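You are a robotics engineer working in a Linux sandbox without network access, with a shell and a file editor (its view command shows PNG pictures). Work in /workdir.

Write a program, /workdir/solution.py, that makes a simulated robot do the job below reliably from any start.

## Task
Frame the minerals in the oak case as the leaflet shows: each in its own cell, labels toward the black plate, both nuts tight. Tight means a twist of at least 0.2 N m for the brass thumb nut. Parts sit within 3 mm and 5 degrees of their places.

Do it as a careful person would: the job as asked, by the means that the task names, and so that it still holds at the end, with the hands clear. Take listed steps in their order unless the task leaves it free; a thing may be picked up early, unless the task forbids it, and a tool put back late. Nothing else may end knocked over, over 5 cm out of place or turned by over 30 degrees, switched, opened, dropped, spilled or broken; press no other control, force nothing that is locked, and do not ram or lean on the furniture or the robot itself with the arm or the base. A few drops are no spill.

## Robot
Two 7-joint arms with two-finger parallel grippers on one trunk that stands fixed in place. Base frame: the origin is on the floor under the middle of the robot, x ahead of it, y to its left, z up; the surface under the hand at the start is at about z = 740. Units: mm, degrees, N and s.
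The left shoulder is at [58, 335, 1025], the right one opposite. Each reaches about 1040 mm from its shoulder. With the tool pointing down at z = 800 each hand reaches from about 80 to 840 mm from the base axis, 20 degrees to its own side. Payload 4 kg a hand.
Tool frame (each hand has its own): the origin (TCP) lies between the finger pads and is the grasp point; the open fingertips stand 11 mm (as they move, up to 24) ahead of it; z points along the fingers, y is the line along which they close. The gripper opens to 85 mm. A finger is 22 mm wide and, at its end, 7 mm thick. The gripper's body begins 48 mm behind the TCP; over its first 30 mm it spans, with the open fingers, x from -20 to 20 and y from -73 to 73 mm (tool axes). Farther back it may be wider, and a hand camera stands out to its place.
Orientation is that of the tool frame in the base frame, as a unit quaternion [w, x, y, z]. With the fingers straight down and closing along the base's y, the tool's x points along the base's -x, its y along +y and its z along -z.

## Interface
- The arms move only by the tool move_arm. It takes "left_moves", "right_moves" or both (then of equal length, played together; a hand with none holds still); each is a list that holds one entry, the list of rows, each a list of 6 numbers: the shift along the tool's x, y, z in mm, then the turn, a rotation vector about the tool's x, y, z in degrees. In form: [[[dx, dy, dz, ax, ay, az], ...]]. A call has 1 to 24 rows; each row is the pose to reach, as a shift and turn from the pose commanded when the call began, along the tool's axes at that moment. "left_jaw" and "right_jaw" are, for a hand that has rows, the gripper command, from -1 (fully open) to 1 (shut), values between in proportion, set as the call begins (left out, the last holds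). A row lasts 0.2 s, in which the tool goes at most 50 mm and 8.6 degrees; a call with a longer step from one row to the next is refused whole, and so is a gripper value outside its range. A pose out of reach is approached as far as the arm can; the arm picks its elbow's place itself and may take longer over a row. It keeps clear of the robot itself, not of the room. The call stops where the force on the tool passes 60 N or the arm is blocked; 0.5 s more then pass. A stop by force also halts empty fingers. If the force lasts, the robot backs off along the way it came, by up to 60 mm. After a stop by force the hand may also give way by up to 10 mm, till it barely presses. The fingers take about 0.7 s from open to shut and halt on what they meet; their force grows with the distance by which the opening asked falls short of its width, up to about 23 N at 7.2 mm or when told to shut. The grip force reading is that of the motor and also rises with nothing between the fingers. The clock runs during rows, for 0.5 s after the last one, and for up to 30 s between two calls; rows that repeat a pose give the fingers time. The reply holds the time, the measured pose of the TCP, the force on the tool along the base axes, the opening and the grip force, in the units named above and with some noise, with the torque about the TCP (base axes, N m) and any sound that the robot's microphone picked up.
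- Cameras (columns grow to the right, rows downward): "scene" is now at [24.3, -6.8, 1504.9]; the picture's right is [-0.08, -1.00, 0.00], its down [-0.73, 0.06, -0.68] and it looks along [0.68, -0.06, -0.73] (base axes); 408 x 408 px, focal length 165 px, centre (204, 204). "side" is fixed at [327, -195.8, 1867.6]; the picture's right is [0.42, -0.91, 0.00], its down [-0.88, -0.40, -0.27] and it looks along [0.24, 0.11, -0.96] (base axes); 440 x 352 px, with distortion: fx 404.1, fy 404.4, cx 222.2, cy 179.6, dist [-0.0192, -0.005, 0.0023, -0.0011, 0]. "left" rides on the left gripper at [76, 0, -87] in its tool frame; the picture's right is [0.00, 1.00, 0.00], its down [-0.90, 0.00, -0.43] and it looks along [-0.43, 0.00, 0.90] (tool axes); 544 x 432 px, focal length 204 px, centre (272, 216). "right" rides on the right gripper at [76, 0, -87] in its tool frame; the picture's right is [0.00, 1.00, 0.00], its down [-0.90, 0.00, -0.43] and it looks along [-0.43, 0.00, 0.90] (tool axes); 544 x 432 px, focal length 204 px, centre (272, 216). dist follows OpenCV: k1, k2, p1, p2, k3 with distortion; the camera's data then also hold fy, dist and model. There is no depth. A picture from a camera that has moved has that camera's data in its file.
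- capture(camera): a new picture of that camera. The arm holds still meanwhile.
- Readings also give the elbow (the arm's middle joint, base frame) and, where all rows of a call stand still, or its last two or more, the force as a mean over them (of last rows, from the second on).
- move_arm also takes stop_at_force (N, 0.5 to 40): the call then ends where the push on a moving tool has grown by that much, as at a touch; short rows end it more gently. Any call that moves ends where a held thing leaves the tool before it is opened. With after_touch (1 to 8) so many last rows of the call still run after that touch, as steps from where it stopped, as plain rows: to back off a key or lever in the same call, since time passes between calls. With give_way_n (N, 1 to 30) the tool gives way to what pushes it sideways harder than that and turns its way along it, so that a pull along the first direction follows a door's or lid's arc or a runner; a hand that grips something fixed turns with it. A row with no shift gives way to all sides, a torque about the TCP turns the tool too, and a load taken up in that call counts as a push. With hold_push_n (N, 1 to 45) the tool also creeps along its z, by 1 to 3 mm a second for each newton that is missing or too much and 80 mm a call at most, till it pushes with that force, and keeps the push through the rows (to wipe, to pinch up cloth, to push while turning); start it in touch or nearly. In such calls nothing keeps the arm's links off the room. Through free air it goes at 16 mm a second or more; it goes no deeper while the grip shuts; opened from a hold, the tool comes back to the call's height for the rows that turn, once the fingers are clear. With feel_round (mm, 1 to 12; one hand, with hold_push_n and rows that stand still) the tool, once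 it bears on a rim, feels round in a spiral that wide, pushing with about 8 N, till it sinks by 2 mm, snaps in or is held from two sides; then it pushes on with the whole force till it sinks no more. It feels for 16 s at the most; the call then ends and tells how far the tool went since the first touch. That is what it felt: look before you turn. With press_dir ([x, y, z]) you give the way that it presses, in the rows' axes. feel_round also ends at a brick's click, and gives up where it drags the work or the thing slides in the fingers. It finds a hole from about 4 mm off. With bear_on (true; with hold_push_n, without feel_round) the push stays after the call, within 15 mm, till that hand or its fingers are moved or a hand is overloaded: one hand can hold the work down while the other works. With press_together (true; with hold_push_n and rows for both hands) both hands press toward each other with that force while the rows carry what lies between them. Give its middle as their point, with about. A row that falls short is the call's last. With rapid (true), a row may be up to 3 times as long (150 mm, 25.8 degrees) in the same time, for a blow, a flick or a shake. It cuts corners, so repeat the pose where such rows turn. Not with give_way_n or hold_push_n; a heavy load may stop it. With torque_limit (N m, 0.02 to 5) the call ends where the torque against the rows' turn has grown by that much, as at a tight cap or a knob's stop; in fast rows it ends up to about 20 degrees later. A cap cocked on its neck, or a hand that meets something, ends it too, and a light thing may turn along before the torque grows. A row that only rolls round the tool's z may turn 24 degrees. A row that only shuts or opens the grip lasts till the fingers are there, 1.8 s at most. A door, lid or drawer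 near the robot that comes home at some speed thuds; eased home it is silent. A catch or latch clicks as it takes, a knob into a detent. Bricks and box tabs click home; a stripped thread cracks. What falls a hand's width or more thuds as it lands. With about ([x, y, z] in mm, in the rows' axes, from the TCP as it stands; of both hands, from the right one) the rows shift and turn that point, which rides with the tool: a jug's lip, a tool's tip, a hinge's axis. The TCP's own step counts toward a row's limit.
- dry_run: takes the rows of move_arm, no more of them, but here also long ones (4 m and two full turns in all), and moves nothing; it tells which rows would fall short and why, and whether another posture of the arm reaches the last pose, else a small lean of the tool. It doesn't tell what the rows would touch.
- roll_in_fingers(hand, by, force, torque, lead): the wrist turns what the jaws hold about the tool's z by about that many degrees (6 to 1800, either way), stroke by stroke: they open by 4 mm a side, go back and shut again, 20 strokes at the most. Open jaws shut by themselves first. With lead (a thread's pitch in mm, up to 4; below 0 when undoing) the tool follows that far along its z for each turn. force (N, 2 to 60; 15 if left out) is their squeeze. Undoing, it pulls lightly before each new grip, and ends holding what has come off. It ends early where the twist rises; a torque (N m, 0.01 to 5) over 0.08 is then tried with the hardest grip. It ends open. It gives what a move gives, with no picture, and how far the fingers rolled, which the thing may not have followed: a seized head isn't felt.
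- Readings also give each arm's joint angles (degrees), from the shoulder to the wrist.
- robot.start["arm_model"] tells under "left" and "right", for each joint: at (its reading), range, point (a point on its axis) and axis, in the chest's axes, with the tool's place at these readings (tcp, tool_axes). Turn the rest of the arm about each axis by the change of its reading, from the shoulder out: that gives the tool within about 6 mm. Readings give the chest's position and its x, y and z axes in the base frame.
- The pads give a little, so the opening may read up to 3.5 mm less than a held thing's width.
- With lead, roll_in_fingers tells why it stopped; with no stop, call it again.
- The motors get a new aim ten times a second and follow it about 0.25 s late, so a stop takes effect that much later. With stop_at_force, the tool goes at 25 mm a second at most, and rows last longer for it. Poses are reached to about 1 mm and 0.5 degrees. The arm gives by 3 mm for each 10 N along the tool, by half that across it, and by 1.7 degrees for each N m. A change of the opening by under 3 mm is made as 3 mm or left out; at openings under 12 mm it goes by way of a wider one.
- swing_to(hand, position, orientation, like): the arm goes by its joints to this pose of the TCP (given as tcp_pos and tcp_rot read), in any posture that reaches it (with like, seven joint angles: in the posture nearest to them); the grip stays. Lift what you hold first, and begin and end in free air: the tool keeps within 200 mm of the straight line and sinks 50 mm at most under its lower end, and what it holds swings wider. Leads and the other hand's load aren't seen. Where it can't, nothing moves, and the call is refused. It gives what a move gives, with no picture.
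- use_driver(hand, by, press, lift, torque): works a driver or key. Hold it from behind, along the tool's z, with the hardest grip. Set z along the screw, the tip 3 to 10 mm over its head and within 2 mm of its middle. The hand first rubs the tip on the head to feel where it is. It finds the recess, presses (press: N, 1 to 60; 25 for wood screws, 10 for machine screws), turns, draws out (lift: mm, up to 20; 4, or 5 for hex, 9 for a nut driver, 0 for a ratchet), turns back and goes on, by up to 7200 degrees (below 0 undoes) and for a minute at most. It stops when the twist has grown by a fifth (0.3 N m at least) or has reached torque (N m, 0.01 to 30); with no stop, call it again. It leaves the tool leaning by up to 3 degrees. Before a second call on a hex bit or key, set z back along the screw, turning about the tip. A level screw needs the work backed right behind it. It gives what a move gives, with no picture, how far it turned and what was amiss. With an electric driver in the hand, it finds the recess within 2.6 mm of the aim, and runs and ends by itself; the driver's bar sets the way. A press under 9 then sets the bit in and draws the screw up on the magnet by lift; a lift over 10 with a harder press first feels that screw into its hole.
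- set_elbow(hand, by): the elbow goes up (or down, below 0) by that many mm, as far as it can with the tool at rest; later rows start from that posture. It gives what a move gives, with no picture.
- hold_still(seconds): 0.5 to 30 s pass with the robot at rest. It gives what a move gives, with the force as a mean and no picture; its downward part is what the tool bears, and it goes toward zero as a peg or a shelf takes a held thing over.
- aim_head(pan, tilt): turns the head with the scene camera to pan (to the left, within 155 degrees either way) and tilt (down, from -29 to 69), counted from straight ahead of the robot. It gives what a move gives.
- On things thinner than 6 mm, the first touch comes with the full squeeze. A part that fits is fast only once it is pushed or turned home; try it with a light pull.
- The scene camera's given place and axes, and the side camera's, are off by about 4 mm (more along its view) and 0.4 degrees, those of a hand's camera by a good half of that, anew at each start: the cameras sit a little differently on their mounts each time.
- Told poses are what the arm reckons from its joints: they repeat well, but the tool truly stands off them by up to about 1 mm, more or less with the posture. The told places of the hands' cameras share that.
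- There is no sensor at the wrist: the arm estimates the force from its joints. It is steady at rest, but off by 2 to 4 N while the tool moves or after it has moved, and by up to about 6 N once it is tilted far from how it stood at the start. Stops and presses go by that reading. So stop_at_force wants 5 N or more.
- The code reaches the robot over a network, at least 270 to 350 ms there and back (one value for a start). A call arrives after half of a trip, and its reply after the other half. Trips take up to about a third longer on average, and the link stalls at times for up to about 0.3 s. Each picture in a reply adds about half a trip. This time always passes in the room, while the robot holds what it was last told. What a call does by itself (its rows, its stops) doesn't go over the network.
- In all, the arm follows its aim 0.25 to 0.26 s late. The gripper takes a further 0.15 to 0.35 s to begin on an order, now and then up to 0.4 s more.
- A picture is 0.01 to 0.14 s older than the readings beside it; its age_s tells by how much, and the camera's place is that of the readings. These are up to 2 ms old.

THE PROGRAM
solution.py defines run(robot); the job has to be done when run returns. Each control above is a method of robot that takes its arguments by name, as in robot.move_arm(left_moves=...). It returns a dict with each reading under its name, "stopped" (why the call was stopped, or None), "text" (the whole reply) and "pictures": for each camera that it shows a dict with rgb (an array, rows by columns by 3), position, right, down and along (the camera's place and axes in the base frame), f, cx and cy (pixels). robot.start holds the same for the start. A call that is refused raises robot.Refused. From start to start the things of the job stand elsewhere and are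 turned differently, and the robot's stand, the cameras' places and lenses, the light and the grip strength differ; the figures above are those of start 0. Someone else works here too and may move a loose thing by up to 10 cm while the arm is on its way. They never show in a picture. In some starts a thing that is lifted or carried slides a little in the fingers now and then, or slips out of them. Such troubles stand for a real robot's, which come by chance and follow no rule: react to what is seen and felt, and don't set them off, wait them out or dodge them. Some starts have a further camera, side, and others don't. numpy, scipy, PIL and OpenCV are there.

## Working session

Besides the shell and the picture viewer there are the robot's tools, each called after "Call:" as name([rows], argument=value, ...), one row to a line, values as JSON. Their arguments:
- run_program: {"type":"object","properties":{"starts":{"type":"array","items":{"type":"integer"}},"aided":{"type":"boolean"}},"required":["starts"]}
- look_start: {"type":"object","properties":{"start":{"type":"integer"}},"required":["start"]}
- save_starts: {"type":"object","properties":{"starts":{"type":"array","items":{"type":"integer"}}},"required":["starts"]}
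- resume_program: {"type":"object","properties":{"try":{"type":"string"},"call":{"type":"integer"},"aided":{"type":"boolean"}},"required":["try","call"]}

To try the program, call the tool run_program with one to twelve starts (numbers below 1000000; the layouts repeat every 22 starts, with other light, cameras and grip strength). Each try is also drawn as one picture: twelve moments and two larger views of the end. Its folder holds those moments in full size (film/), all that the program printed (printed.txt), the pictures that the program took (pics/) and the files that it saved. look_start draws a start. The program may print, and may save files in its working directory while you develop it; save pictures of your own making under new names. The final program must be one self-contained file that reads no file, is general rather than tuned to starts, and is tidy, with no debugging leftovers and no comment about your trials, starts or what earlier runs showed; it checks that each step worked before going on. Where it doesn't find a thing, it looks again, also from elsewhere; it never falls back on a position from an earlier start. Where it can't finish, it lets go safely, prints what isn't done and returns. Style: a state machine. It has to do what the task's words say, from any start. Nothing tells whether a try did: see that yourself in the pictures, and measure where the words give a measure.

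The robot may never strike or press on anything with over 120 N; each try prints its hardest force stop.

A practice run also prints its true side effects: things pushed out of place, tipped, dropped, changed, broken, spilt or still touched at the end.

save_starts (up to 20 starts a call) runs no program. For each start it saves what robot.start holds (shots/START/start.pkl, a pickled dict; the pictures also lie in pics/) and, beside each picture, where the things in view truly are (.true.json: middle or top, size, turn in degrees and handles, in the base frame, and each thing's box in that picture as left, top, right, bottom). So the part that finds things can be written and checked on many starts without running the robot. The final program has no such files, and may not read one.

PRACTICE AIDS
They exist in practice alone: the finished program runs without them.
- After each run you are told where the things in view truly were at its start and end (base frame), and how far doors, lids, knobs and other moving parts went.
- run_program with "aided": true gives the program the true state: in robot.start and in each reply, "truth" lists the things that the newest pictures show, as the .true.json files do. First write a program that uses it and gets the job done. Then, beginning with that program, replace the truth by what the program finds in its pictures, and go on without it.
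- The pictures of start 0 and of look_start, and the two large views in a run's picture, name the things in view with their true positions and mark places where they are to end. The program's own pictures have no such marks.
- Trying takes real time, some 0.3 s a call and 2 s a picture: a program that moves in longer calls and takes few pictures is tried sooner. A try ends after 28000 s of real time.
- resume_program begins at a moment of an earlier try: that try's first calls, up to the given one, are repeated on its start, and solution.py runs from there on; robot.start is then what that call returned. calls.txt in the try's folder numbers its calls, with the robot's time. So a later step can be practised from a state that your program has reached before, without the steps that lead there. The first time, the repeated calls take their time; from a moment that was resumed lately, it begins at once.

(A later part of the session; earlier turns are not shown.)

View /workdir/v/a.png

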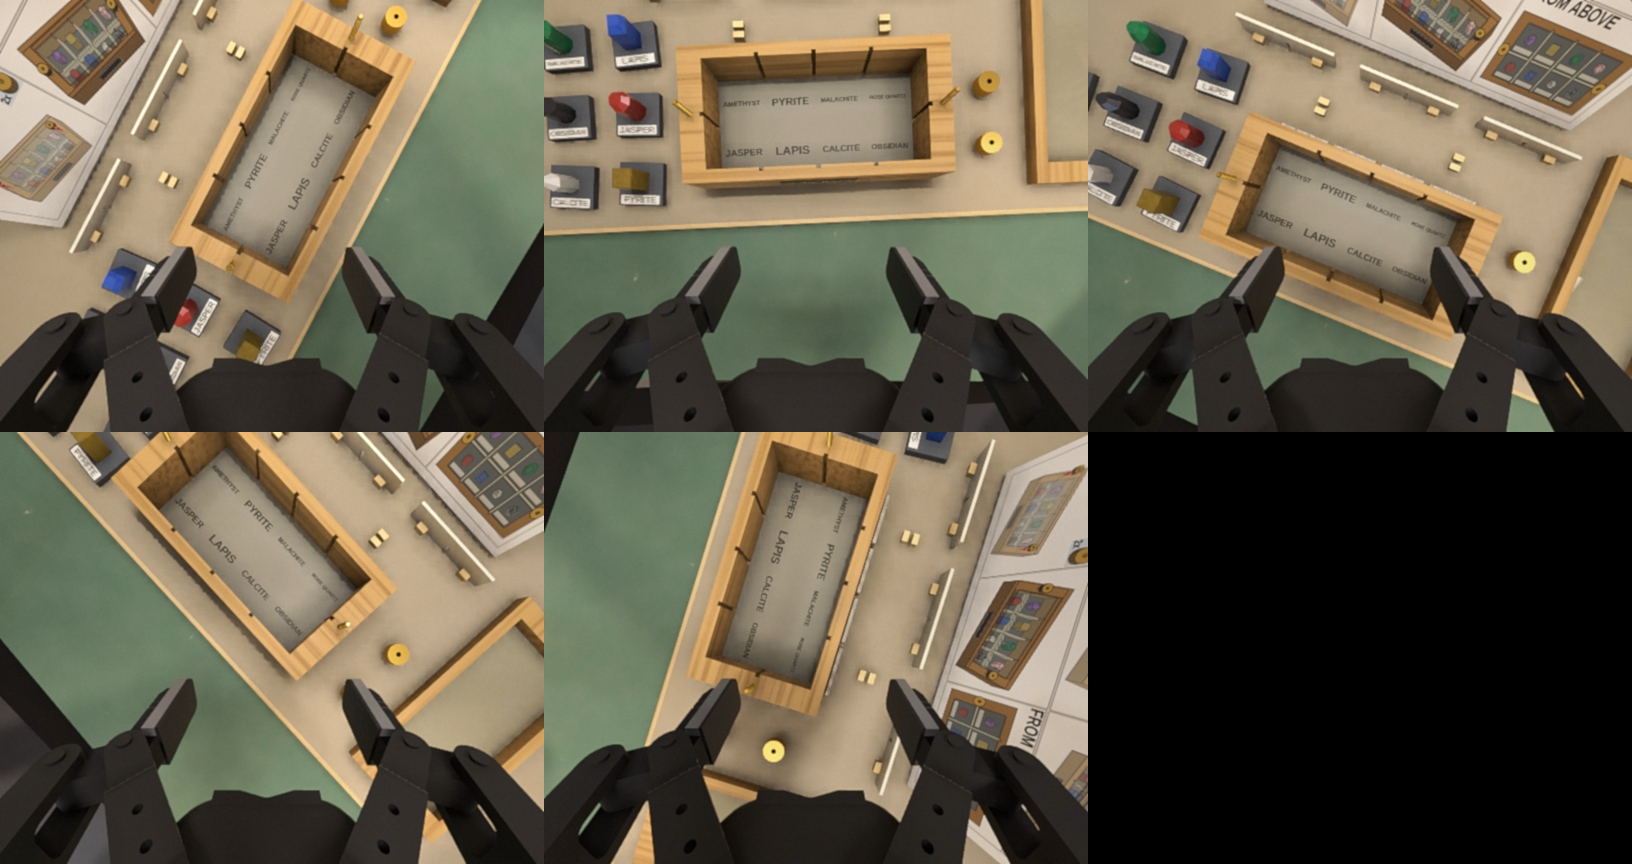

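```bash
cd /workdir && python build.py limit=6500 'drop=[{12:(0.1,1),5:(0.1,1)},2,{12:(0.1,1),0:(0.1,1)},2]' && du -sh runs && df -h /workdir | tail -1
```

```text
undefined set() {'tag', 'start'} unused set() set()
2209 lines
4.5G	runs
/dev/vda        252G  6.1G   76G   8% /
```

Call:
run_program(starts=[222,223,224,225,226,227,228,229,237,238,239,241], aided=true)

```text
start 222: the program ran to its end; ended at 2218 s after 705 calls; force stops 0; side effects: none; picture: runs/045_start222/film.png
truly, at the start (base frame, mm): oak specimen case middle [641.0, 111.0, 784.0], turned -81.0 degrees; long divider middle [764.0, 131.0, 760.0], turned -81.0 degrees; short divider middle [793.0, 297.0, 760.0], turned -81.0 degrees; short divider middle [818.0, 139.0, 760.0], turned -81.0 degrees; short divider middle [843.0, -19.0, 760.0], turned -81.0 degrees; amethyst specimen middle [601.0, 511.0, 767.0], turned -78.0 degrees; pyrite specimen middle [541.0, 323.0, 766.0], turned -85.0 degrees; malachite specimen middle [701.0, 438.0, 766.0], turned -79.0 degrees; rose quartz specimen middle [514.0, 497.0, 767.0], turned -76.0 degrees; jasper specimen middle [628.0, 337.0, 766.0], turned -83.0 degrees; lapis specimen middle [715.0, 351.0, 766.0], turned -77.0 degrees; calcite specimen middle [527.0, 410.0, 767.0], turned -86.0 degrees; obsidian specimen middle [614.0, 424.0, 767.0], turned -80.0 degrees; glazed oak front middle [754.0, -220.0, 756.0], turned 9.0 degrees; brass thumb nut middle [640.0, -107.0, 756.0], turned -81.0 degrees; brass thumb nut middle [714.0, -95.0, 756.0], turned -81.0 degrees
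truly, at the end (base frame, mm): oak specimen case middle [640.0, 114.0, 784.0], turned -81.0 degrees; long divider middle [641.0, 114.0, 766.0], turned -81.0 degrees; short divider middle [631.0, 175.0, 766.0], turned 9.0 degrees; short divider middle [640.0, 114.0, 766.0], turned 9.0 degrees; short divider middle [650.0, 53.0, 766.0], turned 9.0 degrees; amethyst specimen middle [658.0, 212.0, 773.0], turned -81.0 degrees; pyrite specimen middle [667.0, 150.0, 772.0], turned -81.0 degrees; malachite specimen middle [677.0, 89.0, 772.0], turned -81.0 degrees; rose quartz specimen middle [686.0, 27.0, 773.0], turned -81.0 degrees; jasper specimen middle [596.0, 202.0, 772.0], turned -80.0 degrees; lapis specimen middle [606.0, 141.0, 772.0], turned -81.0 degrees; calcite specimen middle [616.0, 79.0, 773.0], turned -81.0 degrees; obsidian specimen middle [625.0, 19.0, 773.0], turned -81.0 degrees; glazed oak front middle [641.0, 115.0, 802.0], turned 99.0 degrees; brass thumb nut middle [619.0, 248.0, 816.0], turned -85.0 degrees; brass thumb nut middle [662.0, -20.0, 816.0], turned -78.0 degrees
The pyrite slipped out of the fingers.
The glazed front slipped out of the fingers.
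The case is filled and closed, and both nuts are tight.
VERDICT OK
calls 704, pictures 171, 3477 s real, tries [1, 1, 1, 1, 1, 3, 1, 1, 1, 1, 1, 2, 3, 2, 1] surveys 6

start 223: the program ran to its end; ended at 3032 s after 929 calls; force stops 0; side effects: none; picture: runs/045_start223/film.png
truly, at the start (base frame, mm): oak specimen case middle [560.0, -52.0, 784.0], turned -86.0 degrees; long divider middle [685.0, -42.0, 760.0], turned -86.0 degrees; short divider middle [727.0, 122.0, 760.0], turned -86.0 degrees; short divider middle [740.0, -38.0, 760.0], turned -86.0 degrees; short divider middle [752.0, -197.0, 760.0], turned -86.0 degrees; amethyst specimen middle [552.0, 350.0, 767.0], turned -83.0 degrees; pyrite specimen middle [478.0, 168.0, 766.0], turned -90.0 degrees; malachite specimen middle [647.0, 269.0, 766.0], turned -84.0 degrees; rose quartz specimen middle [465.0, 343.0, 767.0], turned -81.0 degrees; jasper specimen middle [566.0, 175.0, 766.0], turned -88.0 degrees; lapis specimen middle [654.0, 181.0, 766.0], turned -82.0 degrees; calcite specimen middle [471.0, 256.0, 767.0], turned -91.0 degrees; obsidian specimen middle [559.0, 262.0, 767.0], turned -85.0 degrees; glazed oak front middle [647.0, -391.0, 756.0], turned 4.0 degrees; brass thumb nut middle [542.0, -269.0, 756.0], turned -86.0 degrees; brass thumb nut middle [617.0, -263.0, 756.0], turned -86.0 degrees
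truly, at the end (base frame, mm): oak specimen case middle [557.0, -51.0, 784.0], turned -85.0 degrees; long divider middle [558.0, -52.0, 766.0], turned -85.0 degrees; short divider middle [552.0, 11.0, 766.0], turned 5.0 degrees; short divider middle [557.0, -52.0, 766.0], turned 5.0 degrees; short divider middle [563.0, -113.0, 766.0], turned -175.0 degrees; amethyst specimen middle [581.0, 43.0, 773.0], turned -85.0 degrees; pyrite specimen middle [586.0, -19.0, 772.0], turned -85.0 degrees; malachite specimen middle [591.0, -81.0, 772.0], turned -85.0 degrees; rose quartz specimen middle [596.0, -142.0, 773.0], turned -85.0 degrees; jasper specimen middle [520.0, 38.0, 772.0], turned -85.0 degrees; lapis specimen middle [525.0, -24.0, 772.0], turned -85.0 degrees; calcite specimen middle [529.0, -86.0, 773.0], turned -86.0 degrees; obsidian specimen middle [534.0, -147.0, 773.0], turned -85.0 degrees; glazed oak front middle [558.0, -51.0, 802.0], turned 95.0 degrees; brass thumb nut middle [546.0, 84.0, 816.0], turned -92.0 degrees; brass thumb nut middle [568.0, -187.0, 816.0], turned -94.0 degrees
The long divider slipped out of the fingers.
The short divider slipped out of the fingers.
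The short divider slipped out of the fingers.
The short divider slipped out of the fingers.
The amethyst slipped out of the fingers.
The pyrite slipped out of the fingers.
The malachite slipped out of the fingers.
The glazed front slipped out of the fingers.
The case is filled and closed, and both nuts are tight.
VERDICT OK
calls 928, pictures 252, 4585 s real, tries [3, 1, 1, 5, 3, 2, 2, 3, 1, 1, 1, 1, 3, 1, 1] surveys 13

start 224: the program ran to its end; ended at 2352 s after 755 calls; force stops 0; side effects: none; picture: runs/045_start224/film.png
truly, at the start (base frame, mm): oak specimen case middle [546.0, -133.0, 784.0], turned -91.0 degrees; long divider middle [671.0, -135.0, 760.0], turned -91.0 degrees; short divider middle [729.0, 24.0, 760.0], turned -91.0 degrees; short divider middle [726.0, -136.0, 760.0], turned -91.0 degrees; short divider middle [723.0, -296.0, 760.0], turned -91.0 degrees; amethyst specimen middle [576.0, 267.0, 767.0], turned -88.0 degrees; pyrite specimen middle [485.0, 93.0, 766.0], turned -95.0 degrees; malachite specimen middle [662.0, 178.0, 766.0], turned -89.0 degrees; rose quartz specimen middle [488.0, 269.0, 767.0], turned -86.0 degrees; jasper specimen middle [573.0, 91.0, 766.0], turned -93.0 degrees; lapis specimen middle [661.0, 90.0, 766.0], turned -87.0 degrees; calcite specimen middle [486.0, 181.0, 767.0], turned -96.0 degrees; obsidian specimen middle [574.0, 179.0, 767.0], turned -90.0 degrees; glazed oak front middle [600.0, -479.0, 756.0], turned -1.0 degrees; brass thumb nut middle [507.0, -348.0, 756.0], turned -91.0 degrees; brass thumb nut middle [582.0, -349.0, 756.0], turned -91.0 degrees
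truly, at the end (base frame, mm): oak specimen case middle [546.0, -133.0, 784.0], turned -91.0 degrees; long divider middle [546.0, -133.0, 766.0], turned -91.0 degrees; short divider middle [547.0, -71.0, 766.0], turned -1.0 degrees; short divider middle [546.0, -132.0, 766.0], turned 179.0 degrees; short divider middle [545.0, -195.0, 766.0], turned 179.0 degrees; amethyst specimen middle [580.0, -41.0, 773.0], turned -91.0 degrees; pyrite specimen middle [578.0, -102.0, 772.0], turned -91.0 degrees; malachite specimen middle [577.0, -164.0, 772.0], turned -91.0 degrees; rose quartz specimen middle [576.0, -226.0, 773.0], turned -91.0 degrees; jasper specimen middle [517.0, -38.0, 772.0], turned -91.0 degrees; lapis specimen middle [517.0, -102.0, 772.0], turned -90.0 degrees; calcite specimen middle [515.0, -163.0, 773.0], turned -91.0 degrees; obsidian specimen middle [514.0, -224.0, 773.0], turned -91.0 degrees; glazed oak front middle [546.0, -132.0, 802.0], turned 89.0 degrees; brass thumb nut middle [548.0, 3.0, 816.0], turned -101.0 degrees; brass thumb nut middle [543.0, -269.0, 816.0], turned -104.0 degrees
The pyrite slipped out of the fingers.
The lapis slipped out of the fingers.
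The glazed front slipped out of the fingers.
The case is filled and closed, and both nuts are tight.
VERDICT OK
calls 752, pictures 191, 3613 s real, tries [1, 1, 1, 1, 1, 3, 1, 3, 1, 2, 1, 1, 3, 1, 1] surveys 8

start 225: the program ran to its end; ended at 1895 s after 612 calls; force stops 0; side effects: none; picture: runs/045_start225/film.png
truly, at the start (base frame, mm): oak specimen case middle [536.0, -76.0, 784.0], turned -94.0 degrees; long divider middle [661.0, -85.0, 760.0], turned -94.0 degrees; short divider middle [727.0, 71.0, 760.0], turned -94.0 degrees; short divider middle [716.0, -89.0, 760.0], turned -94.0 degrees; short divider middle [704.0, -249.0, 760.0], turned -94.0 degrees; amethyst specimen middle [588.0, 322.0, 767.0], turned -91.0 degrees; pyrite specimen middle [487.0, 153.0, 766.0], turned -98.0 degrees; malachite specimen middle [669.0, 228.0, 766.0], turned -92.0 degrees; rose quartz specimen middle [500.0, 329.0, 767.0], turned -89.0 degrees; jasper specimen middle [575.0, 147.0, 766.0], turned -96.0 degrees; lapis specimen middle [663.0, 140.0, 766.0], turned -90.0 degrees; calcite specimen middle [494.0, 241.0, 767.0], turned -99.0 degrees; obsidian specimen middle [582.0, 234.0, 767.0], turned -93.0 degrees; glazed oak front middle [571.0, -424.0, 756.0], turned -4.0 degrees; brass thumb nut middle [486.0, -288.0, 756.0], turned -94.0 degrees; brass thumb nut middle [560.0, -293.0, 756.0], turned -94.0 degrees
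truly, at the end (base frame, mm): oak specimen case middle [536.0, -76.0, 784.0], turned -94.0 degrees; long divider middle [537.0, -76.0, 766.0], turned -94.0 degrees; short divider middle [541.0, -14.0, 766.0], turned -4.0 degrees; short divider middle [537.0, -76.0, 766.0], turned 176.0 degrees; short divider middle [532.0, -138.0, 766.0], turned 176.0 degrees; amethyst specimen middle [575.0, 14.0, 773.0], turned -94.0 degrees; pyrite specimen middle [570.0, -48.0, 772.0], turned -94.0 degrees; malachite specimen middle [566.0, -109.0, 772.0], turned -94.0 degrees; rose quartz specimen middle [560.0, -171.0, 773.0], turned -94.0 degrees; jasper specimen middle [513.0, 18.0, 772.0], turned -94.0 degrees; lapis specimen middle [508.0, -42.0, 772.0], turned -94.0 degrees; calcite specimen middle [504.0, -104.0, 773.0], turned -95.0 degrees; obsidian specimen middle [499.0, -166.0, 773.0], turned -94.0 degrees; glazed oak front middle [536.0, -75.0, 802.0], turned 86.0 degrees; brass thumb nut middle [546.0, 60.0, 816.0], turned -114.0 degrees; brass thumb nut middle [526.0, -212.0, 816.0], turned -115.0 degrees
The pyrite slipped out of the fingers.
The glazed front slipped out of the fingers.
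The case is filled and closed, and both nuts are tight.
VERDICT OK
calls 611, pictures 157, 2936 s real, tries [1, 1, 1, 1, 1, 3, 1, 1, 1, 1, 1, 1, 3, 1, 1] surveys 5

start 226: the program ran to its end; ended at 2736 s after 826 calls; force stops 0; side effects: none; picture: runs/045_start226/film.png
truly, at the start (base frame, mm): oak specimen case middle [575.0, -107.0, 784.0], turned -92.0 degrees; long divider middle [700.0, -112.0, 760.0], turned -92.0 degrees; short divider middle [761.0, 46.0, 760.0], turned -92.0 degrees; short divider middle [755.0, -113.0, 760.0], turned -92.0 degrees; short divider middle [749.0, -273.0, 760.0], turned -92.0 degrees; amethyst specimen middle [613.0, 293.0, 767.0], turned -89.0 degrees; pyrite specimen middle [519.0, 120.0, 766.0], turned -96.0 degrees; malachite specimen middle [698.0, 202.0, 766.0], turned -90.0 degrees; rose quartz specimen middle [525.0, 296.0, 767.0], turned -87.0 degrees; jasper specimen middle [606.0, 117.0, 766.0], turned -94.0 degrees; lapis specimen middle [694.0, 114.0, 766.0], turned -88.0 degrees; calcite specimen middle [522.0, 208.0, 767.0], turned -97.0 degrees; obsidian specimen middle [610.0, 205.0, 767.0], turned -91.0 degrees; glazed oak front middle [623.0, -454.0, 756.0], turned -2.0 degrees; brass thumb nut middle [533.0, -321.0, 756.0], turned -92.0 degrees; brass thumb nut middle [608.0, -323.0, 756.0], turned -92.0 degrees
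truly, at the end (base frame, mm): oak specimen case middle [575.0, -78.0, 784.0], turned -95.0 degrees; long divider middle [575.0, -78.0, 766.0], turned 85.0 degrees; short divider middle [580.0, -17.0, 766.0], turned -5.0 degrees; short divider middle [575.0, -78.0, 766.0], turned 175.0 degrees; short divider middle [570.0, -140.0, 766.0], turned 175.0 degrees; amethyst specimen middle [614.0, 12.0, 773.0], turned -94.0 degrees; pyrite specimen middle [609.0, -50.0, 772.0], turned -95.0 degrees; malachite specimen middle [603.0, -111.0, 772.0], turned -94.0 degrees; rose quartz specimen middle [599.0, -174.0, 773.0], turned -95.0 degrees; jasper specimen middle [552.0, 17.0, 772.0], turned -94.0 degrees; lapis specimen middle [548.0, -45.0, 772.0], turned -95.0 degrees; calcite specimen middle [542.0, -106.0, 773.0], turned -95.0 degrees; obsidian specimen middle [535.0, -168.0, 773.0], turned -94.0 degrees; glazed oak front middle [575.0, -78.0, 802.0], turned 85.0 degrees; brass thumb nut middle [585.0, 57.0, 816.0], turned -114.0 degrees; brass thumb nut middle [564.0, -214.0, 816.0], turned -108.0 degrees
The long divider slipped out of the fingers.
The short divider slipped out of the fingers.
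The jasper slipped out of the fingers.
The glazed front slipped out of the fingers.
The case is filled and closed, and both nuts are tight.
VERDICT OK
calls 825, pictures 221, 4173 s real, tries [4, 1, 1, 3, 1, 1, 1, 1, 2, 1, 1, 1, 3, 1, 1] surveys 9

start 227: the program ran to its end; ended at 2030 s after 644 calls; force stops 0; side effects: none; picture: runs/045_start227/film.png
truly, at the start (base frame, mm): oak specimen case middle [556.0, -62.0, 784.0], turned -86.0 degrees; long divider middle [681.0, -53.0, 760.0], turned -86.0 degrees; short divider middle [724.0, 110.0, 760.0], turned -86.0 degrees; short divider middle [736.0, -49.0, 760.0], turned -86.0 degrees; short divider middle [748.0, -209.0, 760.0], turned -86.0 degrees; amethyst specimen middle [550.0, 339.0, 767.0], turned -83.0 degrees; pyrite specimen middle [475.0, 158.0, 766.0], turned -90.0 degrees; malachite specimen middle [644.0, 258.0, 766.0], turned -84.0 degrees; rose quartz specimen middle [462.0, 333.0, 767.0], turned -81.0 degrees; jasper specimen middle [563.0, 164.0, 766.0], turned -88.0 degrees; lapis specimen middle [651.0, 170.0, 766.0], turned -82.0 degrees; calcite specimen middle [469.0, 245.0, 767.0], turned -91.0 degrees; obsidian specimen middle [557.0, 252.0, 767.0], turned -85.0 degrees; glazed oak front middle [641.0, -402.0, 756.0], turned 4.0 degrees; brass thumb nut middle [537.0, -279.0, 756.0], turned -86.0 degrees; brass thumb nut middle [612.0, -274.0, 756.0], turned -86.0 degrees
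truly, at the end (base frame, mm): oak specimen case middle [556.0, -62.0, 784.0], turned -86.0 degrees; long divider middle [557.0, -62.0, 766.0], turned -86.0 degrees; short divider middle [552.0, 0.0, 766.0], turned 4.0 degrees; short divider middle [557.0, -62.0, 766.0], turned 4.0 degrees; short divider middle [561.0, -124.0, 766.0], turned -176.0 degrees; amethyst specimen middle [581.0, 33.0, 773.0], turned -86.0 degrees; pyrite specimen middle [586.0, -29.0, 772.0], turned -85.0 degrees; malachite specimen middle [590.0, -91.0, 772.0], turned -86.0 degrees; rose quartz specimen middle [594.0, -153.0, 773.0], turned -86.0 degrees; jasper specimen middle [520.0, 29.0, 772.0], turned -86.0 degrees; lapis specimen middle [524.0, -33.0, 772.0], turned -86.0 degrees; calcite specimen middle [528.0, -96.0, 773.0], turned -86.0 degrees; obsidian specimen middle [533.0, -157.0, 773.0], turned -86.0 degrees; glazed oak front middle [556.0, -62.0, 802.0], turned 94.0 degrees; brass thumb nut middle [547.0, 74.0, 816.0], turned -100.0 degrees; brass thumb nut middle [566.0, -198.0, 816.0], turned -105.0 degrees
The pyrite slipped out of the fingers.
The malachite slipped out of the fingers.
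The case is filled and closed, and both nuts are tight.
VERDICT OK
calls 643, pictures 168, 3062 s real, tries [1, 1, 1, 1, 2, 3, 3, 1, 1, 1, 1, 1, 1, 1, 1] surveys 6

start 228: the program ran to its end; ended at 2167 s after 705 calls; force stops 0; side effects: none; picture: runs/045_start228/film.png
truly, at the start (base frame, mm): oak specimen case middle [603.0, -32.0, 784.0], turned -103.0 degrees; long divider middle [725.0, -60.0, 760.0], turned -103.0 degrees; short divider middle [815.0, 83.0, 760.0], turned -103.0 degrees; short divider middle [778.0, -73.0, 760.0], turned -103.0 degrees; short divider middle [742.0, -228.0, 760.0], turned -103.0 degrees; amethyst specimen middle [717.0, 354.0, 767.0], turned -100.0 degrees; pyrite specimen middle [591.0, 202.0, 766.0], turned -107.0 degrees; malachite specimen middle [782.0, 248.0, 766.0], turned -101.0 degrees; rose quartz specimen middle [631.0, 374.0, 767.0], turned -98.0 degrees; jasper specimen middle [677.0, 182.0, 766.0], turned -105.0 degrees; lapis specimen middle [762.0, 162.0, 766.0], turned -99.0 degrees; calcite specimen middle [611.0, 288.0, 767.0], turned -108.0 degrees; obsidian specimen middle [697.0, 268.0, 767.0], turned -102.0 degrees; glazed oak front middle [583.0, -381.0, 756.0], turned -13.0 degrees; brass thumb nut middle [520.0, -233.0, 756.0], turned -103.0 degrees; brass thumb nut middle [593.0, -250.0, 756.0], turned -103.0 degrees
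truly, at the end (base frame, mm): oak specimen case middle [603.0, -32.0, 784.0], turned -103.0 degrees; long divider middle [603.0, -32.0, 766.0], turned -103.0 degrees; short divider middle [617.0, 28.0, 766.0], turned 167.0 degrees; short divider middle [603.0, -31.0, 766.0], turned 167.0 degrees; short divider middle [589.0, -92.0, 766.0], turned 167.0 degrees; amethyst specimen middle [655.0, 52.0, 773.0], turned -103.0 degrees; pyrite specimen middle [641.0, -9.0, 772.0], turned -103.0 degrees; malachite specimen middle [627.0, -69.0, 772.0], turned -103.0 degrees; rose quartz specimen middle [613.0, -129.0, 773.0], turned -103.0 degrees; jasper specimen middle [595.0, 66.0, 772.0], turned -103.0 degrees; lapis specimen middle [580.0, 5.0, 772.0], turned -102.0 degrees; calcite specimen middle [566.0, -55.0, 773.0], turned -103.0 degrees; obsidian specimen middle [552.0, -116.0, 773.0], turned -103.0 degrees; glazed oak front middle [604.0, -31.0, 802.0], turned 77.0 degrees; brass thumb nut middle [634.0, 101.0, 816.0], turned -121.0 degrees; brass thumb nut middle [572.0, -164.0, 816.0], turned -130.0 degrees
The long divider slipped out of the fingers.
The glazed front slipped out of the fingers.
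The case is filled and closed, and both nuts are tight.
VERDICT OK
calls 704, pictures 171, 3445 s real, tries [4, 1, 1, 1, 1, 1, 1, 1, 1, 1, 1, 1, 3, 2, 1] surveys 6

start 229: the program ran to its end; ended at 1829 s after 579 calls; force stops 0; side effects: none; picture: runs/045_start229/film.png
truly, at the start (base frame, mm): oak specimen case middle [606.0, -47.0, 784.0], turned -92.0 degrees; long divider middle [731.0, -51.0, 760.0], turned -92.0 degrees; short divider middle [790.0, 107.0, 760.0], turned -92.0 degrees; short divider middle [786.0, -53.0, 760.0], turned -92.0 degrees; short divider middle [781.0, -213.0, 760.0], turned -92.0 degrees; amethyst specimen middle [641.0, 353.0, 767.0], turned -89.0 degrees; pyrite specimen middle [547.0, 179.0, 766.0], turned -96.0 degrees; malachite specimen middle [726.0, 262.0, 766.0], turned -90.0 degrees; rose quartz specimen middle [553.0, 355.0, 767.0], turned -87.0 degrees; jasper specimen middle [635.0, 177.0, 766.0], turned -94.0 degrees; lapis specimen middle [723.0, 174.0, 766.0], turned -88.0 degrees; calcite specimen middle [550.0, 267.0, 767.0], turned -97.0 degrees; obsidian specimen middle [638.0, 265.0, 767.0], turned -91.0 degrees; glazed oak front middle [655.0, -394.0, 756.0], turned -2.0 degrees; brass thumb nut middle [564.0, -261.0, 756.0], turned -92.0 degrees; brass thumb nut middle [639.0, -264.0, 756.0], turned -92.0 degrees
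truly, at the end (base frame, mm): oak specimen case middle [606.0, -47.0, 784.0], turned -92.0 degrees; long divider middle [606.0, -47.0, 766.0], turned -92.0 degrees; short divider middle [608.0, 15.0, 766.0], turned -2.0 degrees; short divider middle [606.0, -47.0, 766.0], turned 178.0 degrees; short divider middle [604.0, -109.0, 766.0], turned 178.0 degrees; amethyst specimen middle [641.0, 45.0, 773.0], turned -92.0 degrees; pyrite specimen middle [639.0, -18.0, 772.0], turned -92.0 degrees; malachite specimen middle [637.0, -79.0, 772.0], turned -92.0 degrees; rose quartz specimen middle [635.0, -142.0, 773.0], turned -92.0 degrees; jasper specimen middle [579.0, 46.0, 772.0], turned -91.0 degrees; lapis specimen middle [577.0, -15.0, 772.0], turned -91.0 degrees; calcite specimen middle [575.0, -78.0, 773.0], turned -92.0 degrees; obsidian specimen middle [573.0, -139.0, 773.0], turned -92.0 degrees; glazed oak front middle [606.0, -47.0, 802.0], turned 88.0 degrees; brass thumb nut middle [610.0, 89.0, 816.0], turned -105.0 degrees; brass thumb nut middle [602.0, -183.0, 816.0], turned -106.0 degrees
The short divider slipped out of the fingers.
The pyrite slipped out of the fingers.
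The case is filled and closed, and both nuts are tight.
VERDICT OK
calls 578, pictures 149, 2958 s real, tries [1, 1, 1, 2, 1, 3, 1, 1, 1, 1, 1, 1, 1, 1, 1] surveys 4

start 237: the program ran to its end; ended at 2492 s after 752 calls; force stops 0; side effects: none; picture: runs/045_start237/film.png
truly, at the start (base frame, mm): oak specimen case middle [587.0, -118.0, 784.0], turned -91.0 degrees; long divider middle [712.0, -122.0, 760.0], turned -91.0 degrees; short divider middle [771.0, 37.0, 760.0], turned -91.0 degrees; short divider middle [767.0, -123.0, 760.0], turned -91.0 degrees; short divider middle [763.0, -283.0, 760.0], turned -91.0 degrees; amethyst specimen middle [621.0, 282.0, 767.0], turned -88.0 degrees; pyrite specimen middle [528.0, 108.0, 766.0], turned -95.0 degrees; malachite specimen middle [706.0, 192.0, 766.0], turned -89.0 degrees; rose quartz specimen middle [533.0, 284.0, 767.0], turned -86.0 degrees; jasper specimen middle [616.0, 106.0, 766.0], turned -93.0 degrees; lapis specimen middle [704.0, 104.0, 766.0], turned -87.0 degrees; calcite specimen middle [530.0, 196.0, 767.0], turned -96.0 degrees; obsidian specimen middle [618.0, 194.0, 767.0], turned -90.0 degrees; glazed oak front middle [638.0, -465.0, 756.0], turned -1.0 degrees; brass thumb nut middle [547.0, -333.0, 756.0], turned -91.0 degrees; brass thumb nut middle [622.0, -334.0, 756.0], turned -91.0 degrees
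truly, at the end (base frame, mm): oak specimen case middle [587.0, -118.0, 784.0], turned -91.0 degrees; long divider middle [587.0, -118.0, 766.0], turned 89.0 degrees; short divider middle [588.0, -56.0, 766.0], turned 179.0 degrees; short divider middle [587.0, -119.0, 766.0], turned 179.0 degrees; short divider middle [586.0, -180.0, 766.0], turned 178.0 degrees; amethyst specimen middle [621.0, -27.0, 773.0], turned -91.0 degrees; pyrite specimen middle [620.0, -88.0, 772.0], turned -91.0 degrees; malachite specimen middle [617.0, -150.0, 772.0], turned -92.0 degrees; rose quartz specimen middle [616.0, -212.0, 773.0], turned -92.0 degrees; jasper specimen middle [560.0, -25.0, 772.0], turned -91.0 degrees; lapis specimen middle [558.0, -87.0, 772.0], turned -91.0 degrees; calcite specimen middle [556.0, -149.0, 773.0], turned -92.0 degrees; obsidian specimen middle [553.0, -210.0, 773.0], turned -91.0 degrees; glazed oak front middle [587.0, -118.0, 802.0], turned 88.0 degrees; brass thumb nut middle [591.0, 18.0, 816.0], turned -114.0 degrees; brass thumb nut middle [584.0, -254.0, 816.0], turned -103.0 degrees
The long divider slipped out of the fingers.
The short divider slipped out of the fingers.
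The short divider slipped out of the fingers.
The case is filled and closed, and both nuts are tight.
VERDICT OK
calls 750, pictures 181, 3924 s real, tries [4, 1, 1, 4, 1, 1, 1, 2, 1, 1, 1, 1, 1, 1, 1] surveys 6

start 238: the program ran to its end; ended at 1906 s after 626 calls; force stops 0; side effects: none; picture: runs/045_start238/film.png
truly, at the start (base frame, mm): oak specimen case middle [530.0, -116.0, 784.0], turned -100.0 degrees; long divider middle [653.0, -138.0, 760.0], turned -100.0 degrees; short divider middle [735.0, 10.0, 760.0], turned -100.0 degrees; short divider middle [707.0, -147.0, 760.0], turned -100.0 degrees; short divider middle [680.0, -305.0, 760.0], turned -100.0 degrees; amethyst specimen middle [622.0, 275.0, 767.0], turned -97.0 degrees; pyrite specimen middle [505.0, 117.0, 766.0], turned -104.0 degrees; malachite specimen middle [693.0, 173.0, 766.0], turned -98.0 degrees; rose quartz specimen middle [535.0, 290.0, 767.0], turned -95.0 degrees; jasper specimen middle [592.0, 102.0, 766.0], turned -102.0 degrees; lapis specimen middle [678.0, 86.0, 766.0], turned -96.0 degrees; calcite specimen middle [520.0, 203.0, 767.0], turned -105.0 degrees; obsidian specimen middle [607.0, 188.0, 767.0], turned -99.0 degrees; glazed oak front middle [530.0, -466.0, 756.0], turned -10.0 degrees; brass thumb nut middle [459.0, -322.0, 756.0], turned -100.0 degrees; brass thumb nut middle [533.0, -335.0, 756.0], turned -100.0 degrees
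truly, at the end (base frame, mm): oak specimen case middle [530.0, -115.0, 784.0], turned -100.0 degrees; long divider middle [530.0, -115.0, 766.0], turned -100.0 degrees; short divider middle [541.0, -53.0, 766.0], turned 170.0 degrees; short divider middle [530.0, -115.0, 766.0], turned 170.0 degrees; short divider middle [519.0, -176.0, 766.0], turned 170.0 degrees; amethyst specimen middle [576.0, -29.0, 773.0], turned -100.0 degrees; pyrite specimen middle [566.0, -89.0, 772.0], turned -101.0 degrees; malachite specimen middle [555.0, -151.0, 772.0], turned -100.0 degrees; rose quartz specimen middle [544.0, -212.0, 773.0], turned -100.0 degrees; jasper specimen middle [516.0, -18.0, 772.0], turned -100.0 degrees; lapis specimen middle [505.0, -79.0, 772.0], turned -100.0 degrees; calcite specimen middle [494.0, -140.0, 773.0], turned -100.0 degrees; obsidian specimen middle [482.0, -201.0, 773.0], turned -100.0 degrees; glazed oak front middle [530.0, -114.0, 802.0], turned 80.0 degrees; brass thumb nut middle [554.0, 19.0, 816.0], turned -104.0 degrees; brass thumb nut middle [506.0, -249.0, 816.0], turned -134.0 degrees
The rose quartz slipped out of the fingers.
The thumb nut slipped out of the fingers.
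The case is filled and closed, and both nuts are tight.
VERDICT OK
calls 625, pictures 157, 3034 s real, tries [1, 1, 1, 1, 1, 1, 1, 3, 1, 1, 1, 1, 1, 3, 1] surveys 5

start 239: the program ran to its end; ended at 1879 s after 599 calls; force stops 0; side effects: none; picture: runs/045_start239/film.png
truly, at the start (base frame, mm): oak specimen case middle [579.0, -140.0, 784.0], turned -90.0 degrees; long divider middle [704.0, -140.0, 760.0], turned -90.0 degrees; short divider middle [758.0, 20.0, 760.0], turned -90.0 degrees; short divider middle [759.0, -140.0, 760.0], turned -90.0 degrees; short divider middle [759.0, -300.0, 760.0], turned -90.0 degrees; amethyst specimen middle [600.0, 261.0, 767.0], turned -87.0 degrees; pyrite specimen middle [513.0, 85.0, 766.0], turned -94.0 degrees; malachite specimen middle [689.0, 173.0, 766.0], turned -88.0 degrees; rose quartz specimen middle [512.0, 261.0, 767.0], turned -85.0 degrees; jasper specimen middle [601.0, 85.0, 766.0], turned -92.0 degrees; lapis specimen middle [689.0, 85.0, 766.0], turned -86.0 degrees; calcite specimen middle [513.0, 173.0, 767.0], turned -95.0 degrees; obsidian specimen middle [601.0, 173.0, 767.0], turned -89.0 degrees; glazed oak front middle [640.0, -485.0, 756.0], turned 0.0 degrees; brass thumb nut middle [544.0, -355.0, 756.0], turned -90.0 degrees; brass thumb nut middle [619.0, -355.0, 756.0], turned -90.0 degrees
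truly, at the end (base frame, mm): oak specimen case middle [578.0, -140.0, 784.0], turned -90.0 degrees; long divider middle [579.0, -140.0, 766.0], turned -90.0 degrees; short divider middle [578.0, -77.0, 766.0], turned 0.0 degrees; short divider middle [578.0, -140.0, 766.0], turned -180.0 degrees; short divider middle [579.0, -202.0, 766.0], turned 180.0 degrees; amethyst specimen middle [609.0, -47.0, 773.0], turned -89.0 degrees; pyrite specimen middle [610.0, -109.0, 772.0], turned -89.0 degrees; malachite specimen middle [609.0, -171.0, 772.0], turned -89.0 degrees; rose quartz specimen middle [610.0, -232.0, 773.0], turned -90.0 degrees; jasper specimen middle [547.0, -47.0, 772.0], turned -89.0 degrees; lapis specimen middle [548.0, -108.0, 772.0], turned -90.0 degrees; calcite specimen middle [548.0, -171.0, 773.0], turned -90.0 degrees; obsidian specimen middle [548.0, -233.0, 773.0], turned -90.0 degrees; glazed oak front middle [578.0, -139.0, 802.0], turned 90.0 degrees; brass thumb nut middle [578.0, -4.0, 816.0], turned -104.0 degrees; brass thumb nut middle [579.0, -276.0, 816.0], turned -93.0 degrees
The rose quartz slipped out of the fingers.
The thumb nut slipped out of the fingers.
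The case is filled and closed, and both nuts are tight.
VERDICT OK
calls 598, pictures 151, 2966 s real, tries [1, 1, 1, 1, 1, 1, 1, 3, 1, 1, 1, 1, 1, 1, 3] surveys 4

start 241: the program ran to its end; ended at 2097 s after 646 calls; force stops 0; side effects: none; picture: runs/045_start241/film.png
truly, at the start (base frame, mm): oak specimen case middle [591.0, -118.0, 784.0], turned -95.0 degrees; long divider middle [715.0, -129.0, 760.0], turned -95.0 degrees; short divider middle [784.0, 26.0, 760.0], turned -95.0 degrees; short divider middle [770.0, -134.0, 760.0], turned -95.0 degrees; short divider middle [756.0, -293.0, 760.0], turned -95.0 degrees; amethyst specimen middle [649.0, 280.0, 767.0], turned -92.0 degrees; pyrite specimen middle [546.0, 112.0, 766.0], turned -99.0 degrees; malachite specimen middle [729.0, 184.0, 766.0], turned -93.0 degrees; rose quartz specimen middle [562.0, 288.0, 767.0], turned -90.0 degrees; jasper specimen middle [634.0, 104.0, 766.0], turned -97.0 degrees; lapis specimen middle [721.0, 97.0, 766.0], turned -91.0 degrees; calcite specimen middle [554.0, 200.0, 767.0], turned -100.0 degrees; obsidian specimen middle [642.0, 192.0, 767.0], turned -94.0 degrees; glazed oak front middle [620.0, -467.0, 756.0], turned -5.0 degrees; brass thumb nut middle [537.0, -329.0, 756.0], turned -95.0 degrees; brass thumb nut middle [611.0, -335.0, 756.0], turned -95.0 degrees
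truly, at the end (base frame, mm): oak specimen case middle [591.0, -118.0, 784.0], turned -95.0 degrees; long divider middle [591.0, -118.0, 766.0], turned -95.0 degrees; short divider middle [597.0, -56.0, 766.0], turned 175.0 degrees; short divider middle [591.0, -118.0, 766.0], turned 175.0 degrees; short divider middle [586.0, -180.0, 766.0], turned 175.0 degrees; amethyst specimen middle [632.0, -28.0, 773.0], turned -95.0 degrees; pyrite specimen middle [625.0, -90.0, 772.0], turned -95.0 degrees; malachite specimen middle [619.0, -152.0, 772.0], turned -95.0 degrees; rose quartz specimen middle [614.0, -213.0, 773.0], turned -95.0 degrees; jasper specimen middle [570.0, -23.0, 772.0], turned -95.0 degrees; lapis specimen middle [563.0, -85.0, 772.0], turned -95.0 degrees; calcite specimen middle [558.0, -146.0, 773.0], turned -96.0 degrees; obsidian specimen middle [552.0, -208.0, 773.0], turned -95.0 degrees; glazed oak front middle [591.0, -118.0, 802.0], turned 85.0 degrees; brass thumb nut middle [603.0, 18.0, 816.0], turned -111.0 degrees; brass thumb nut middle [579.0, -253.0, 816.0], turned -111.0 degrees
The short divider slipped out of the fingers.
The amethyst slipped out of the fingers.
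The case is filled and closed, and both nuts are tight.
VERDICT OK
calls 645, pictures 169, 3219 s real, tries [1, 3, 1, 1, 3, 1, 1, 2, 1, 1, 1, 2, 1, 1, 1] surveys 6
```

```bash
cd /workdir; cp -r src old/src_045; python story.py $(ls runs | grep ^045) | cut -c1-300 | grep -v -E "^(survey )?<[a-z ]+ . FIT> OK|^$"; grep -E "refit_case|PLAN" runs/045_start226/log.txt | sed -E 's/.*(pic[0-9]+).* at /\1 /; s/ w .*//; s/ +/ /g' | tr '\n' ';' | cut -c1-3000
```

```text
== 045_start222
<pyrit l FIT> DROP recover survey seek (p67 m180/0.74 [31 43 19] lean 30; err 1 tilt 30) 
  <pyrit r RESCUE w23/32 lean 33>15 to 16 -466> survey <pyrit r FIT> OK
<obsid l FIT> recover survey <obsid l FIT> OK
<glaze r FIT> DROP recover survey seek (p142 m1299/0.82 [58 -272 8] lean 6; err 1 tilt 7) 
  <glaze r RESCUE w14/30 lean 6>0 to 61 -347> survey <glaze r FIT> OK
  <thumb r ASIDE w26.0/44 lean 0>0 to -75 -197> <thumb l FIT> OK
== 045_start223
survey <long  r FIT> DROP recover survey seek (p30 m549/1.00 [22 1 46] lean 0; err 1 tilt 0) 
  <long  r RESCUE w4/32 lean 0>0 to 30 -465> survey <long  r FIT> OK
<short l FIT> LEFT recover survey <short l FIT> LEFT recover survey seek (p87 m340/1.00 [164 161 2] lean 89; err 1 tilt 90) 
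  <short l PASS w22.0/34 lean 1>90 to -74 28> hand_over 
  <short r RESCUE w4/32 lean 0>0 to -29 -465> survey <short r FIT> LEFT recover survey <short r FIT> OK
<ameth l FIT> LEFT recover survey <ameth l FIT> draw_out 
  <ameth l ASIDE w23/38 lean 0>0 to 80 405> <ameth l FIT> OK
<pyrit l FIT> LEFT recover survey <pyrit l FIT> OK
<malac l FIT> LEFT recover survey <malac l FIT> OK
<rose  l FIT> recover survey <rose  l FIT> <rose  l FIT> OK
<glaze r FIT> DROP recover survey seek (p225 m1669/0.96 [57 -275 8] lean 6; err 1 tilt 6) 
  <glaze r RESCUE w14/30 lean 6>0 to 62 -331> survey <glaze r FIT> OK
== 045_start224
<pyrit r FIT> DROP recover survey seek (p65 m394/0.80 [-26 81 44] lean 97; err 1 tilt 97) 
  <pyrit r RESCUE w8.0/24 lean 13>65 to -60 210> survey <pyrit r FIT> OK
<rose  r FIT> !! REFUSED swing_to it found no way there;  !! REFUSED swing_to it found no way there;  recover survey seek (p100 m494/0.93 [-65 401 0] lean 1; err 0 tilt 0) 
  <rose  l RESCUE w27/43 lean 1>0 to -60 225> survey <rose  r FIT> OK
<lapis l FIT> LEFT recover survey <lapis l FIT> OK
<glaze r FIT> DROP recover survey seek (p164 m1704/0.96 [53 -252 10] lean 8; err 1 tilt 8) 
  <glaze r RESCUE w14/30 lean 8>0 to 60 -330> survey <glaze r FIT> OK
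== 045_start225
<pyrit l FIT> DROP recover survey seek (p65 m248/0.72 [24 39 25] lean 36; err 1 tilt 36) 
  <pyrit l RESCUE w8.0/24 lean 27>65 to 105 405> survey <pyrit l FIT> OK
<glaze r FIT> DROP recover survey seek (p130 m1637/0.95 [53 -235 24] lean 19; err 1 tilt 19) 
  <glaze r RESCUE w14/30 lean 19>0 to 60 -330> survey <glaze r FIT> OK
== 045_start226
survey <long  r FIT> DROP recover survey seek (p30 m423/1.00 [108 -1 2] lean 91; err 1 tilt 90) (p35 m581/0.99 [108 -1 2] lean 91; err 1 tilt 90) 
  <long  r PUSH w0/0 lean 0>0 to 110 -133> push seek (p40 m639/1.00 [110 -131 2] lean 90; err 0 tilt 90) 
  <long  r PASS w22.0/34 lean 0>90 to -98 73> hand_over 
  <long  l RESCUE w4/32 lean 0>0 to 105 435> survey <long  l FIT> OK
<short l FIT> draw_out <short l FIT> survey LEFT recover survey seek (p95 m296/0.99 [3 95 31] lean 92; err 0 tilt 92) (p100 m317/1.00 [3 95 32] lean 92; err 0 tilt 92) 
  <short l PASS w22.0/34 lean 18>90 to -98 41> hand_over 
  <short r RESCUE w4/32 lean 0>0 to 10 -193> survey <short r FIT> OK
<jaspe l FIT> LEFT recover survey <jaspe l FIT> OK
<glaze r FIT> DROP recover survey seek (p189 m1642/0.96 [71 -310 8] lean 6; err 1 tilt 6) (p194 m1715/0.97 [71 -310 8] lean 6; err 1 tilt 6) 
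  <glaze r RESCUE w14/30 lean 6>0 to 77 -356> survey <glaze r FIT> OK
== 045_start227
<ameth l FIT> recover survey <ameth l FIT> OK
<pyrit r FIT> DROP recover survey seek (p75 m138/0.68 [30 43 20] lean 31; err 1 tilt 30) 
  <pyrit r RESCUE w23/32 lean 31>0 to -60 210> survey <pyrit r FIT> OK
<malac l FIT> DROP recover survey seek (p105 m389/0.81 [56 202 28] lean 113; err 1 tilt 114) 
  <malac l RESCUE w8.0/24 lean 23>65 to 75 405> survey <malac l FIT> OK
== 045_start228
survey <long  r FIT> DROP recover survey <long  r FIT> recover survey seek (p39 m579/1.00 [-16 20 28] lean 10; err 1 tilt 10) 
  <long  r RESCUE w4/32 lean 10>0 to 30 -465> survey <long  r FIT> OK
<glaze r FIT> DROP recover survey seek (p138 m1640/0.93 [51 -259 9] lean 8; err 1 tilt 8) 
  <glaze r RESCUE w14/30 lean 8>0 to 60 -345> survey <glaze r FIT> draw_out <glaze r FIT> OK
  <thumb r ASIDE w26.0/44 lean 0>0 to -74 -196> <thumb l FIT> OK
== 045_start229
<short l FIT> DROP recover survey <short l FIT> OK
<pyrit l FIT> DROP recover survey seek (p75 m309/0.90 [17 171 34] lean 148; err 1 tilt 147) (p80 m398/0.82 [16 170 33] lean 148; err 1 tilt 147) 
  <pyrit l RESCUE w55.0/70 lean 58>50 to 60 405> survey <pyrit l FIT> OK
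== 045_start237
survey <long  r FIT> DROP recover survey seek (p30 m614/0.98 [115 0 9] lean 109; err 0 tilt 110) 
  <long  r PUSH w0/0 lean 10>10 to 116 -132> push seek (p35 m641/1.00 [115 -130 2] lean 90; err 1 tilt 90) 
  <long  r PASS w22.0/34 lean 0>90 to -110 86> hand_over 
  <long  l RESCUE w4/32 lean 0>0 to 105 435> survey <long  l FIT> OK
<short l FIT> DROP recover survey seek (p79 m358/0.99 [117 122 2] lean 92; err 0 tilt 90) 
  <short l PASS w22.0/28 lean 2>90 to -110 86> !! REFUSED swing_to it found no way there;  hand_over 
  <short r RESCUE w4/32 lean 0>0 to -30 -465> LEFT recover survey seek (p92 m359/0.99 [-63 -310 16] lean 94; err 1 tilt 95) (p97 m352/0.98 [-63 -310 16] lean 93; err 1 tilt 95) 
  <short r PASS w22.0/34 lean 5>90 to -110 86> hand_over 
  <short l RESCUE w4/32 lean 0>0 to 90 435> survey <short l FIT> OK
  <rose  l ASIDE w23/38 lean 0>0 to -60 195> <rose  r FIT> OK
== 045_start238
<rose  l FIT> DROP recover survey seek (p77 m334/0.79 [-10 3 28] lean 1; err 1 tilt 0) 
  <rose  r RESCUE w23/39 lean 1>0 to -60 210> survey <rose  r FIT> OK
<thumb r FIT> DROP recover survey seek (p136 m237/0.91 [-11 19 49] lean 1; err 0 tilt 0) 
  <thumb r RESCUE w26.0/42 lean 1>0 to 135 -0> survey <thumb r FIT> OK
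== 045_start239
<rose  r FIT> DROP recover survey seek (p77 m171/0.70 [29 -74 28] lean 1; err 1 tilt 0) 
  <rose  r RESCUE w23/39 lean 1>0 to 105 -210> survey <rose  r FIT> OK
<thumb r FIT> DROP recover survey seek (p140 m182/0.86 [17 -169 0] lean 3; err 1 tilt 0) 
  <thumb r ASIDE w26.0/44 lean 10>10 to 16 -196> <thumb r FIT> OK
== 045_start241
<short r FIT> DROP recover survey seek (p37 m367/0.99 [151 -161 6] lean 89; err 1 tilt 88) 
  <short r PASS w22.0/34 lean 3>90 to -119 77> hand_over 
  <short l RESCUE w4/32 lean 0>0 to -30 465> survey <short l FIT> OK
<ameth l FIT> DROP recover survey seek (p82 m296/0.79 [30 178 4] lean 10; err 1 tilt 11) 
  <ameth r RESCUE w27/43 lean 10>0 to 120 -45> survey <ameth r FIT> OK
  <rose  l ASIDE w23/38 lean 0>0 to -60 195> <rose  r FIT> OK
<obsid l FIT> recover survey <obsid l FIT> OK
 PLAN long divider right aside FIT;pic34 [ 575.55 -106.55 748.48 -2.04]; PLAN long divider right aside PUSH;pic44 [ 575.68 -106.49 748.72 -2.08]; PLAN long divider right aside PASS; PLAN long divider left aside RESCUE; PLAN long divider left aside FIT;pic55 [ 575.6 -106.61 748.65 -1.97];pic56 [ 575.66 -106.8 748.93 -1.99];pic59 [ 575.58 -106.83 748.55 -2. ]; PLAN short divider right aside FIT;pic62 [ 575.73 -106.38 748.69 -2.07];pic63 [ 575.61 -106.54 748.73 -2.05];pic66 [ 575.71 -106.32 748.67 -2.11]; PLAN short divider right aside FIT;pic69 [ 575.86 -106.39 748.86 -2.04];pic70 [ 575.64 -106.38 748.88 -2.05];pic73 [ 575.52 -106.46 748.9 -2.1 ]; PLAN short divider left aside FIT;pic76 [ 575.63 -106.68 748.49 -2.04];pic77 [ 575.27 -106.65 748.72 -2.07]; PLAN short divider left aside FIT;pic80 [ 575.97 -106.44 750.57 -2.3 ];pic85 [575.38 -78.56 748.72 -4.65];pic86 [575.33 -77.94 748.57 -4.66];pic99 [574.81 -78.14 749. -4.46]; PLAN short divider left aside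 PASS; PLAN short divider right aside RESCUE; PLAN short divider right aside FIT;pic115 [574.74 -77.88 748.68 -4.44];pic116 [574.8 -77.8 748.73 -4.41];pic119 [574.39 -77.73 748.82 -4.43]; PLAN amethyst left aside FIT;pic123 [574.6 -78.07 748.67 -4.42];pic124 [574.7 -78.22 748.9 -4.43];pic125 [574.63 -78.06 748.72 -4.43]; PLAN pyrite right aside FIT;pic129 [574.57 -78.21 748.73 -4.42];pic130 [574.76 -77.89 748.7 -4.44];pic131 [574.61 -78.16 748.58 -4.45]; PLAN malachite left aside FIT;pic135 [574.64 -77.9 748.75 -4.4 ];pic136 [574.79 -77.79 748.76 -4.41];pic137 [574.74 -78.25 748.83 -4.42]; PLAN rose quartz left aside FIT;pic141 [574.5 -78.03 748.88 -4.41];pic142 [574.54 -78.06 748.99 -4.4 ];pic143 [574.72 -77.97 748.93 -4.39]; PLAN jasper left aside FIT; PLAN jasper left aside FIT;pic158 [574.89 -78.09 748.58 -4.4 ];pic159 [574.61 -78.36 748.86 -4.39];pic160 [574.58 -78.14 748.56 -4.41]; PLAN lapis left aside FIT;pic164 [574.93 -78.02 748.83 -4.42];pic165 [574.7 -78. 748.89 -4.42];pic166 [574.7 -78.18 748.81 -4.41]; PLAN calcite left aside FIT;pic170 [574.6 -77.99 748.94 -4.4 ];pic171 [574.58 -77.92 749.02 -4.43];pic172 [574.81 -77.91 748.74 -4.4 ]; PLAN obsidian left aside FIT;pic176 [574.98 -77.83 748.85 -4.43];pic177 [574.65 -77.74 748.68 -4.43];pic178 [574.53 -77.91 748.84 -4.42]; PLAN glazed front right aside FIT; PLAN glazed front right aside RESCUE; PLAN glazed front right aside FIT;pic209 [574.66 -77.94 748.53 -4.53]; PLAN thumb nut right aside FIT;pic215 [574.92 -77.59 794.56 -4.49];pic216 [574.69 -77.65 794.23 -4.56]; PLAN thumb nut right aside FIT;pic219 [575.21 -77.28 794.31 -4.56];pic220 [575. -77.22 794.37 -4.56];
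```

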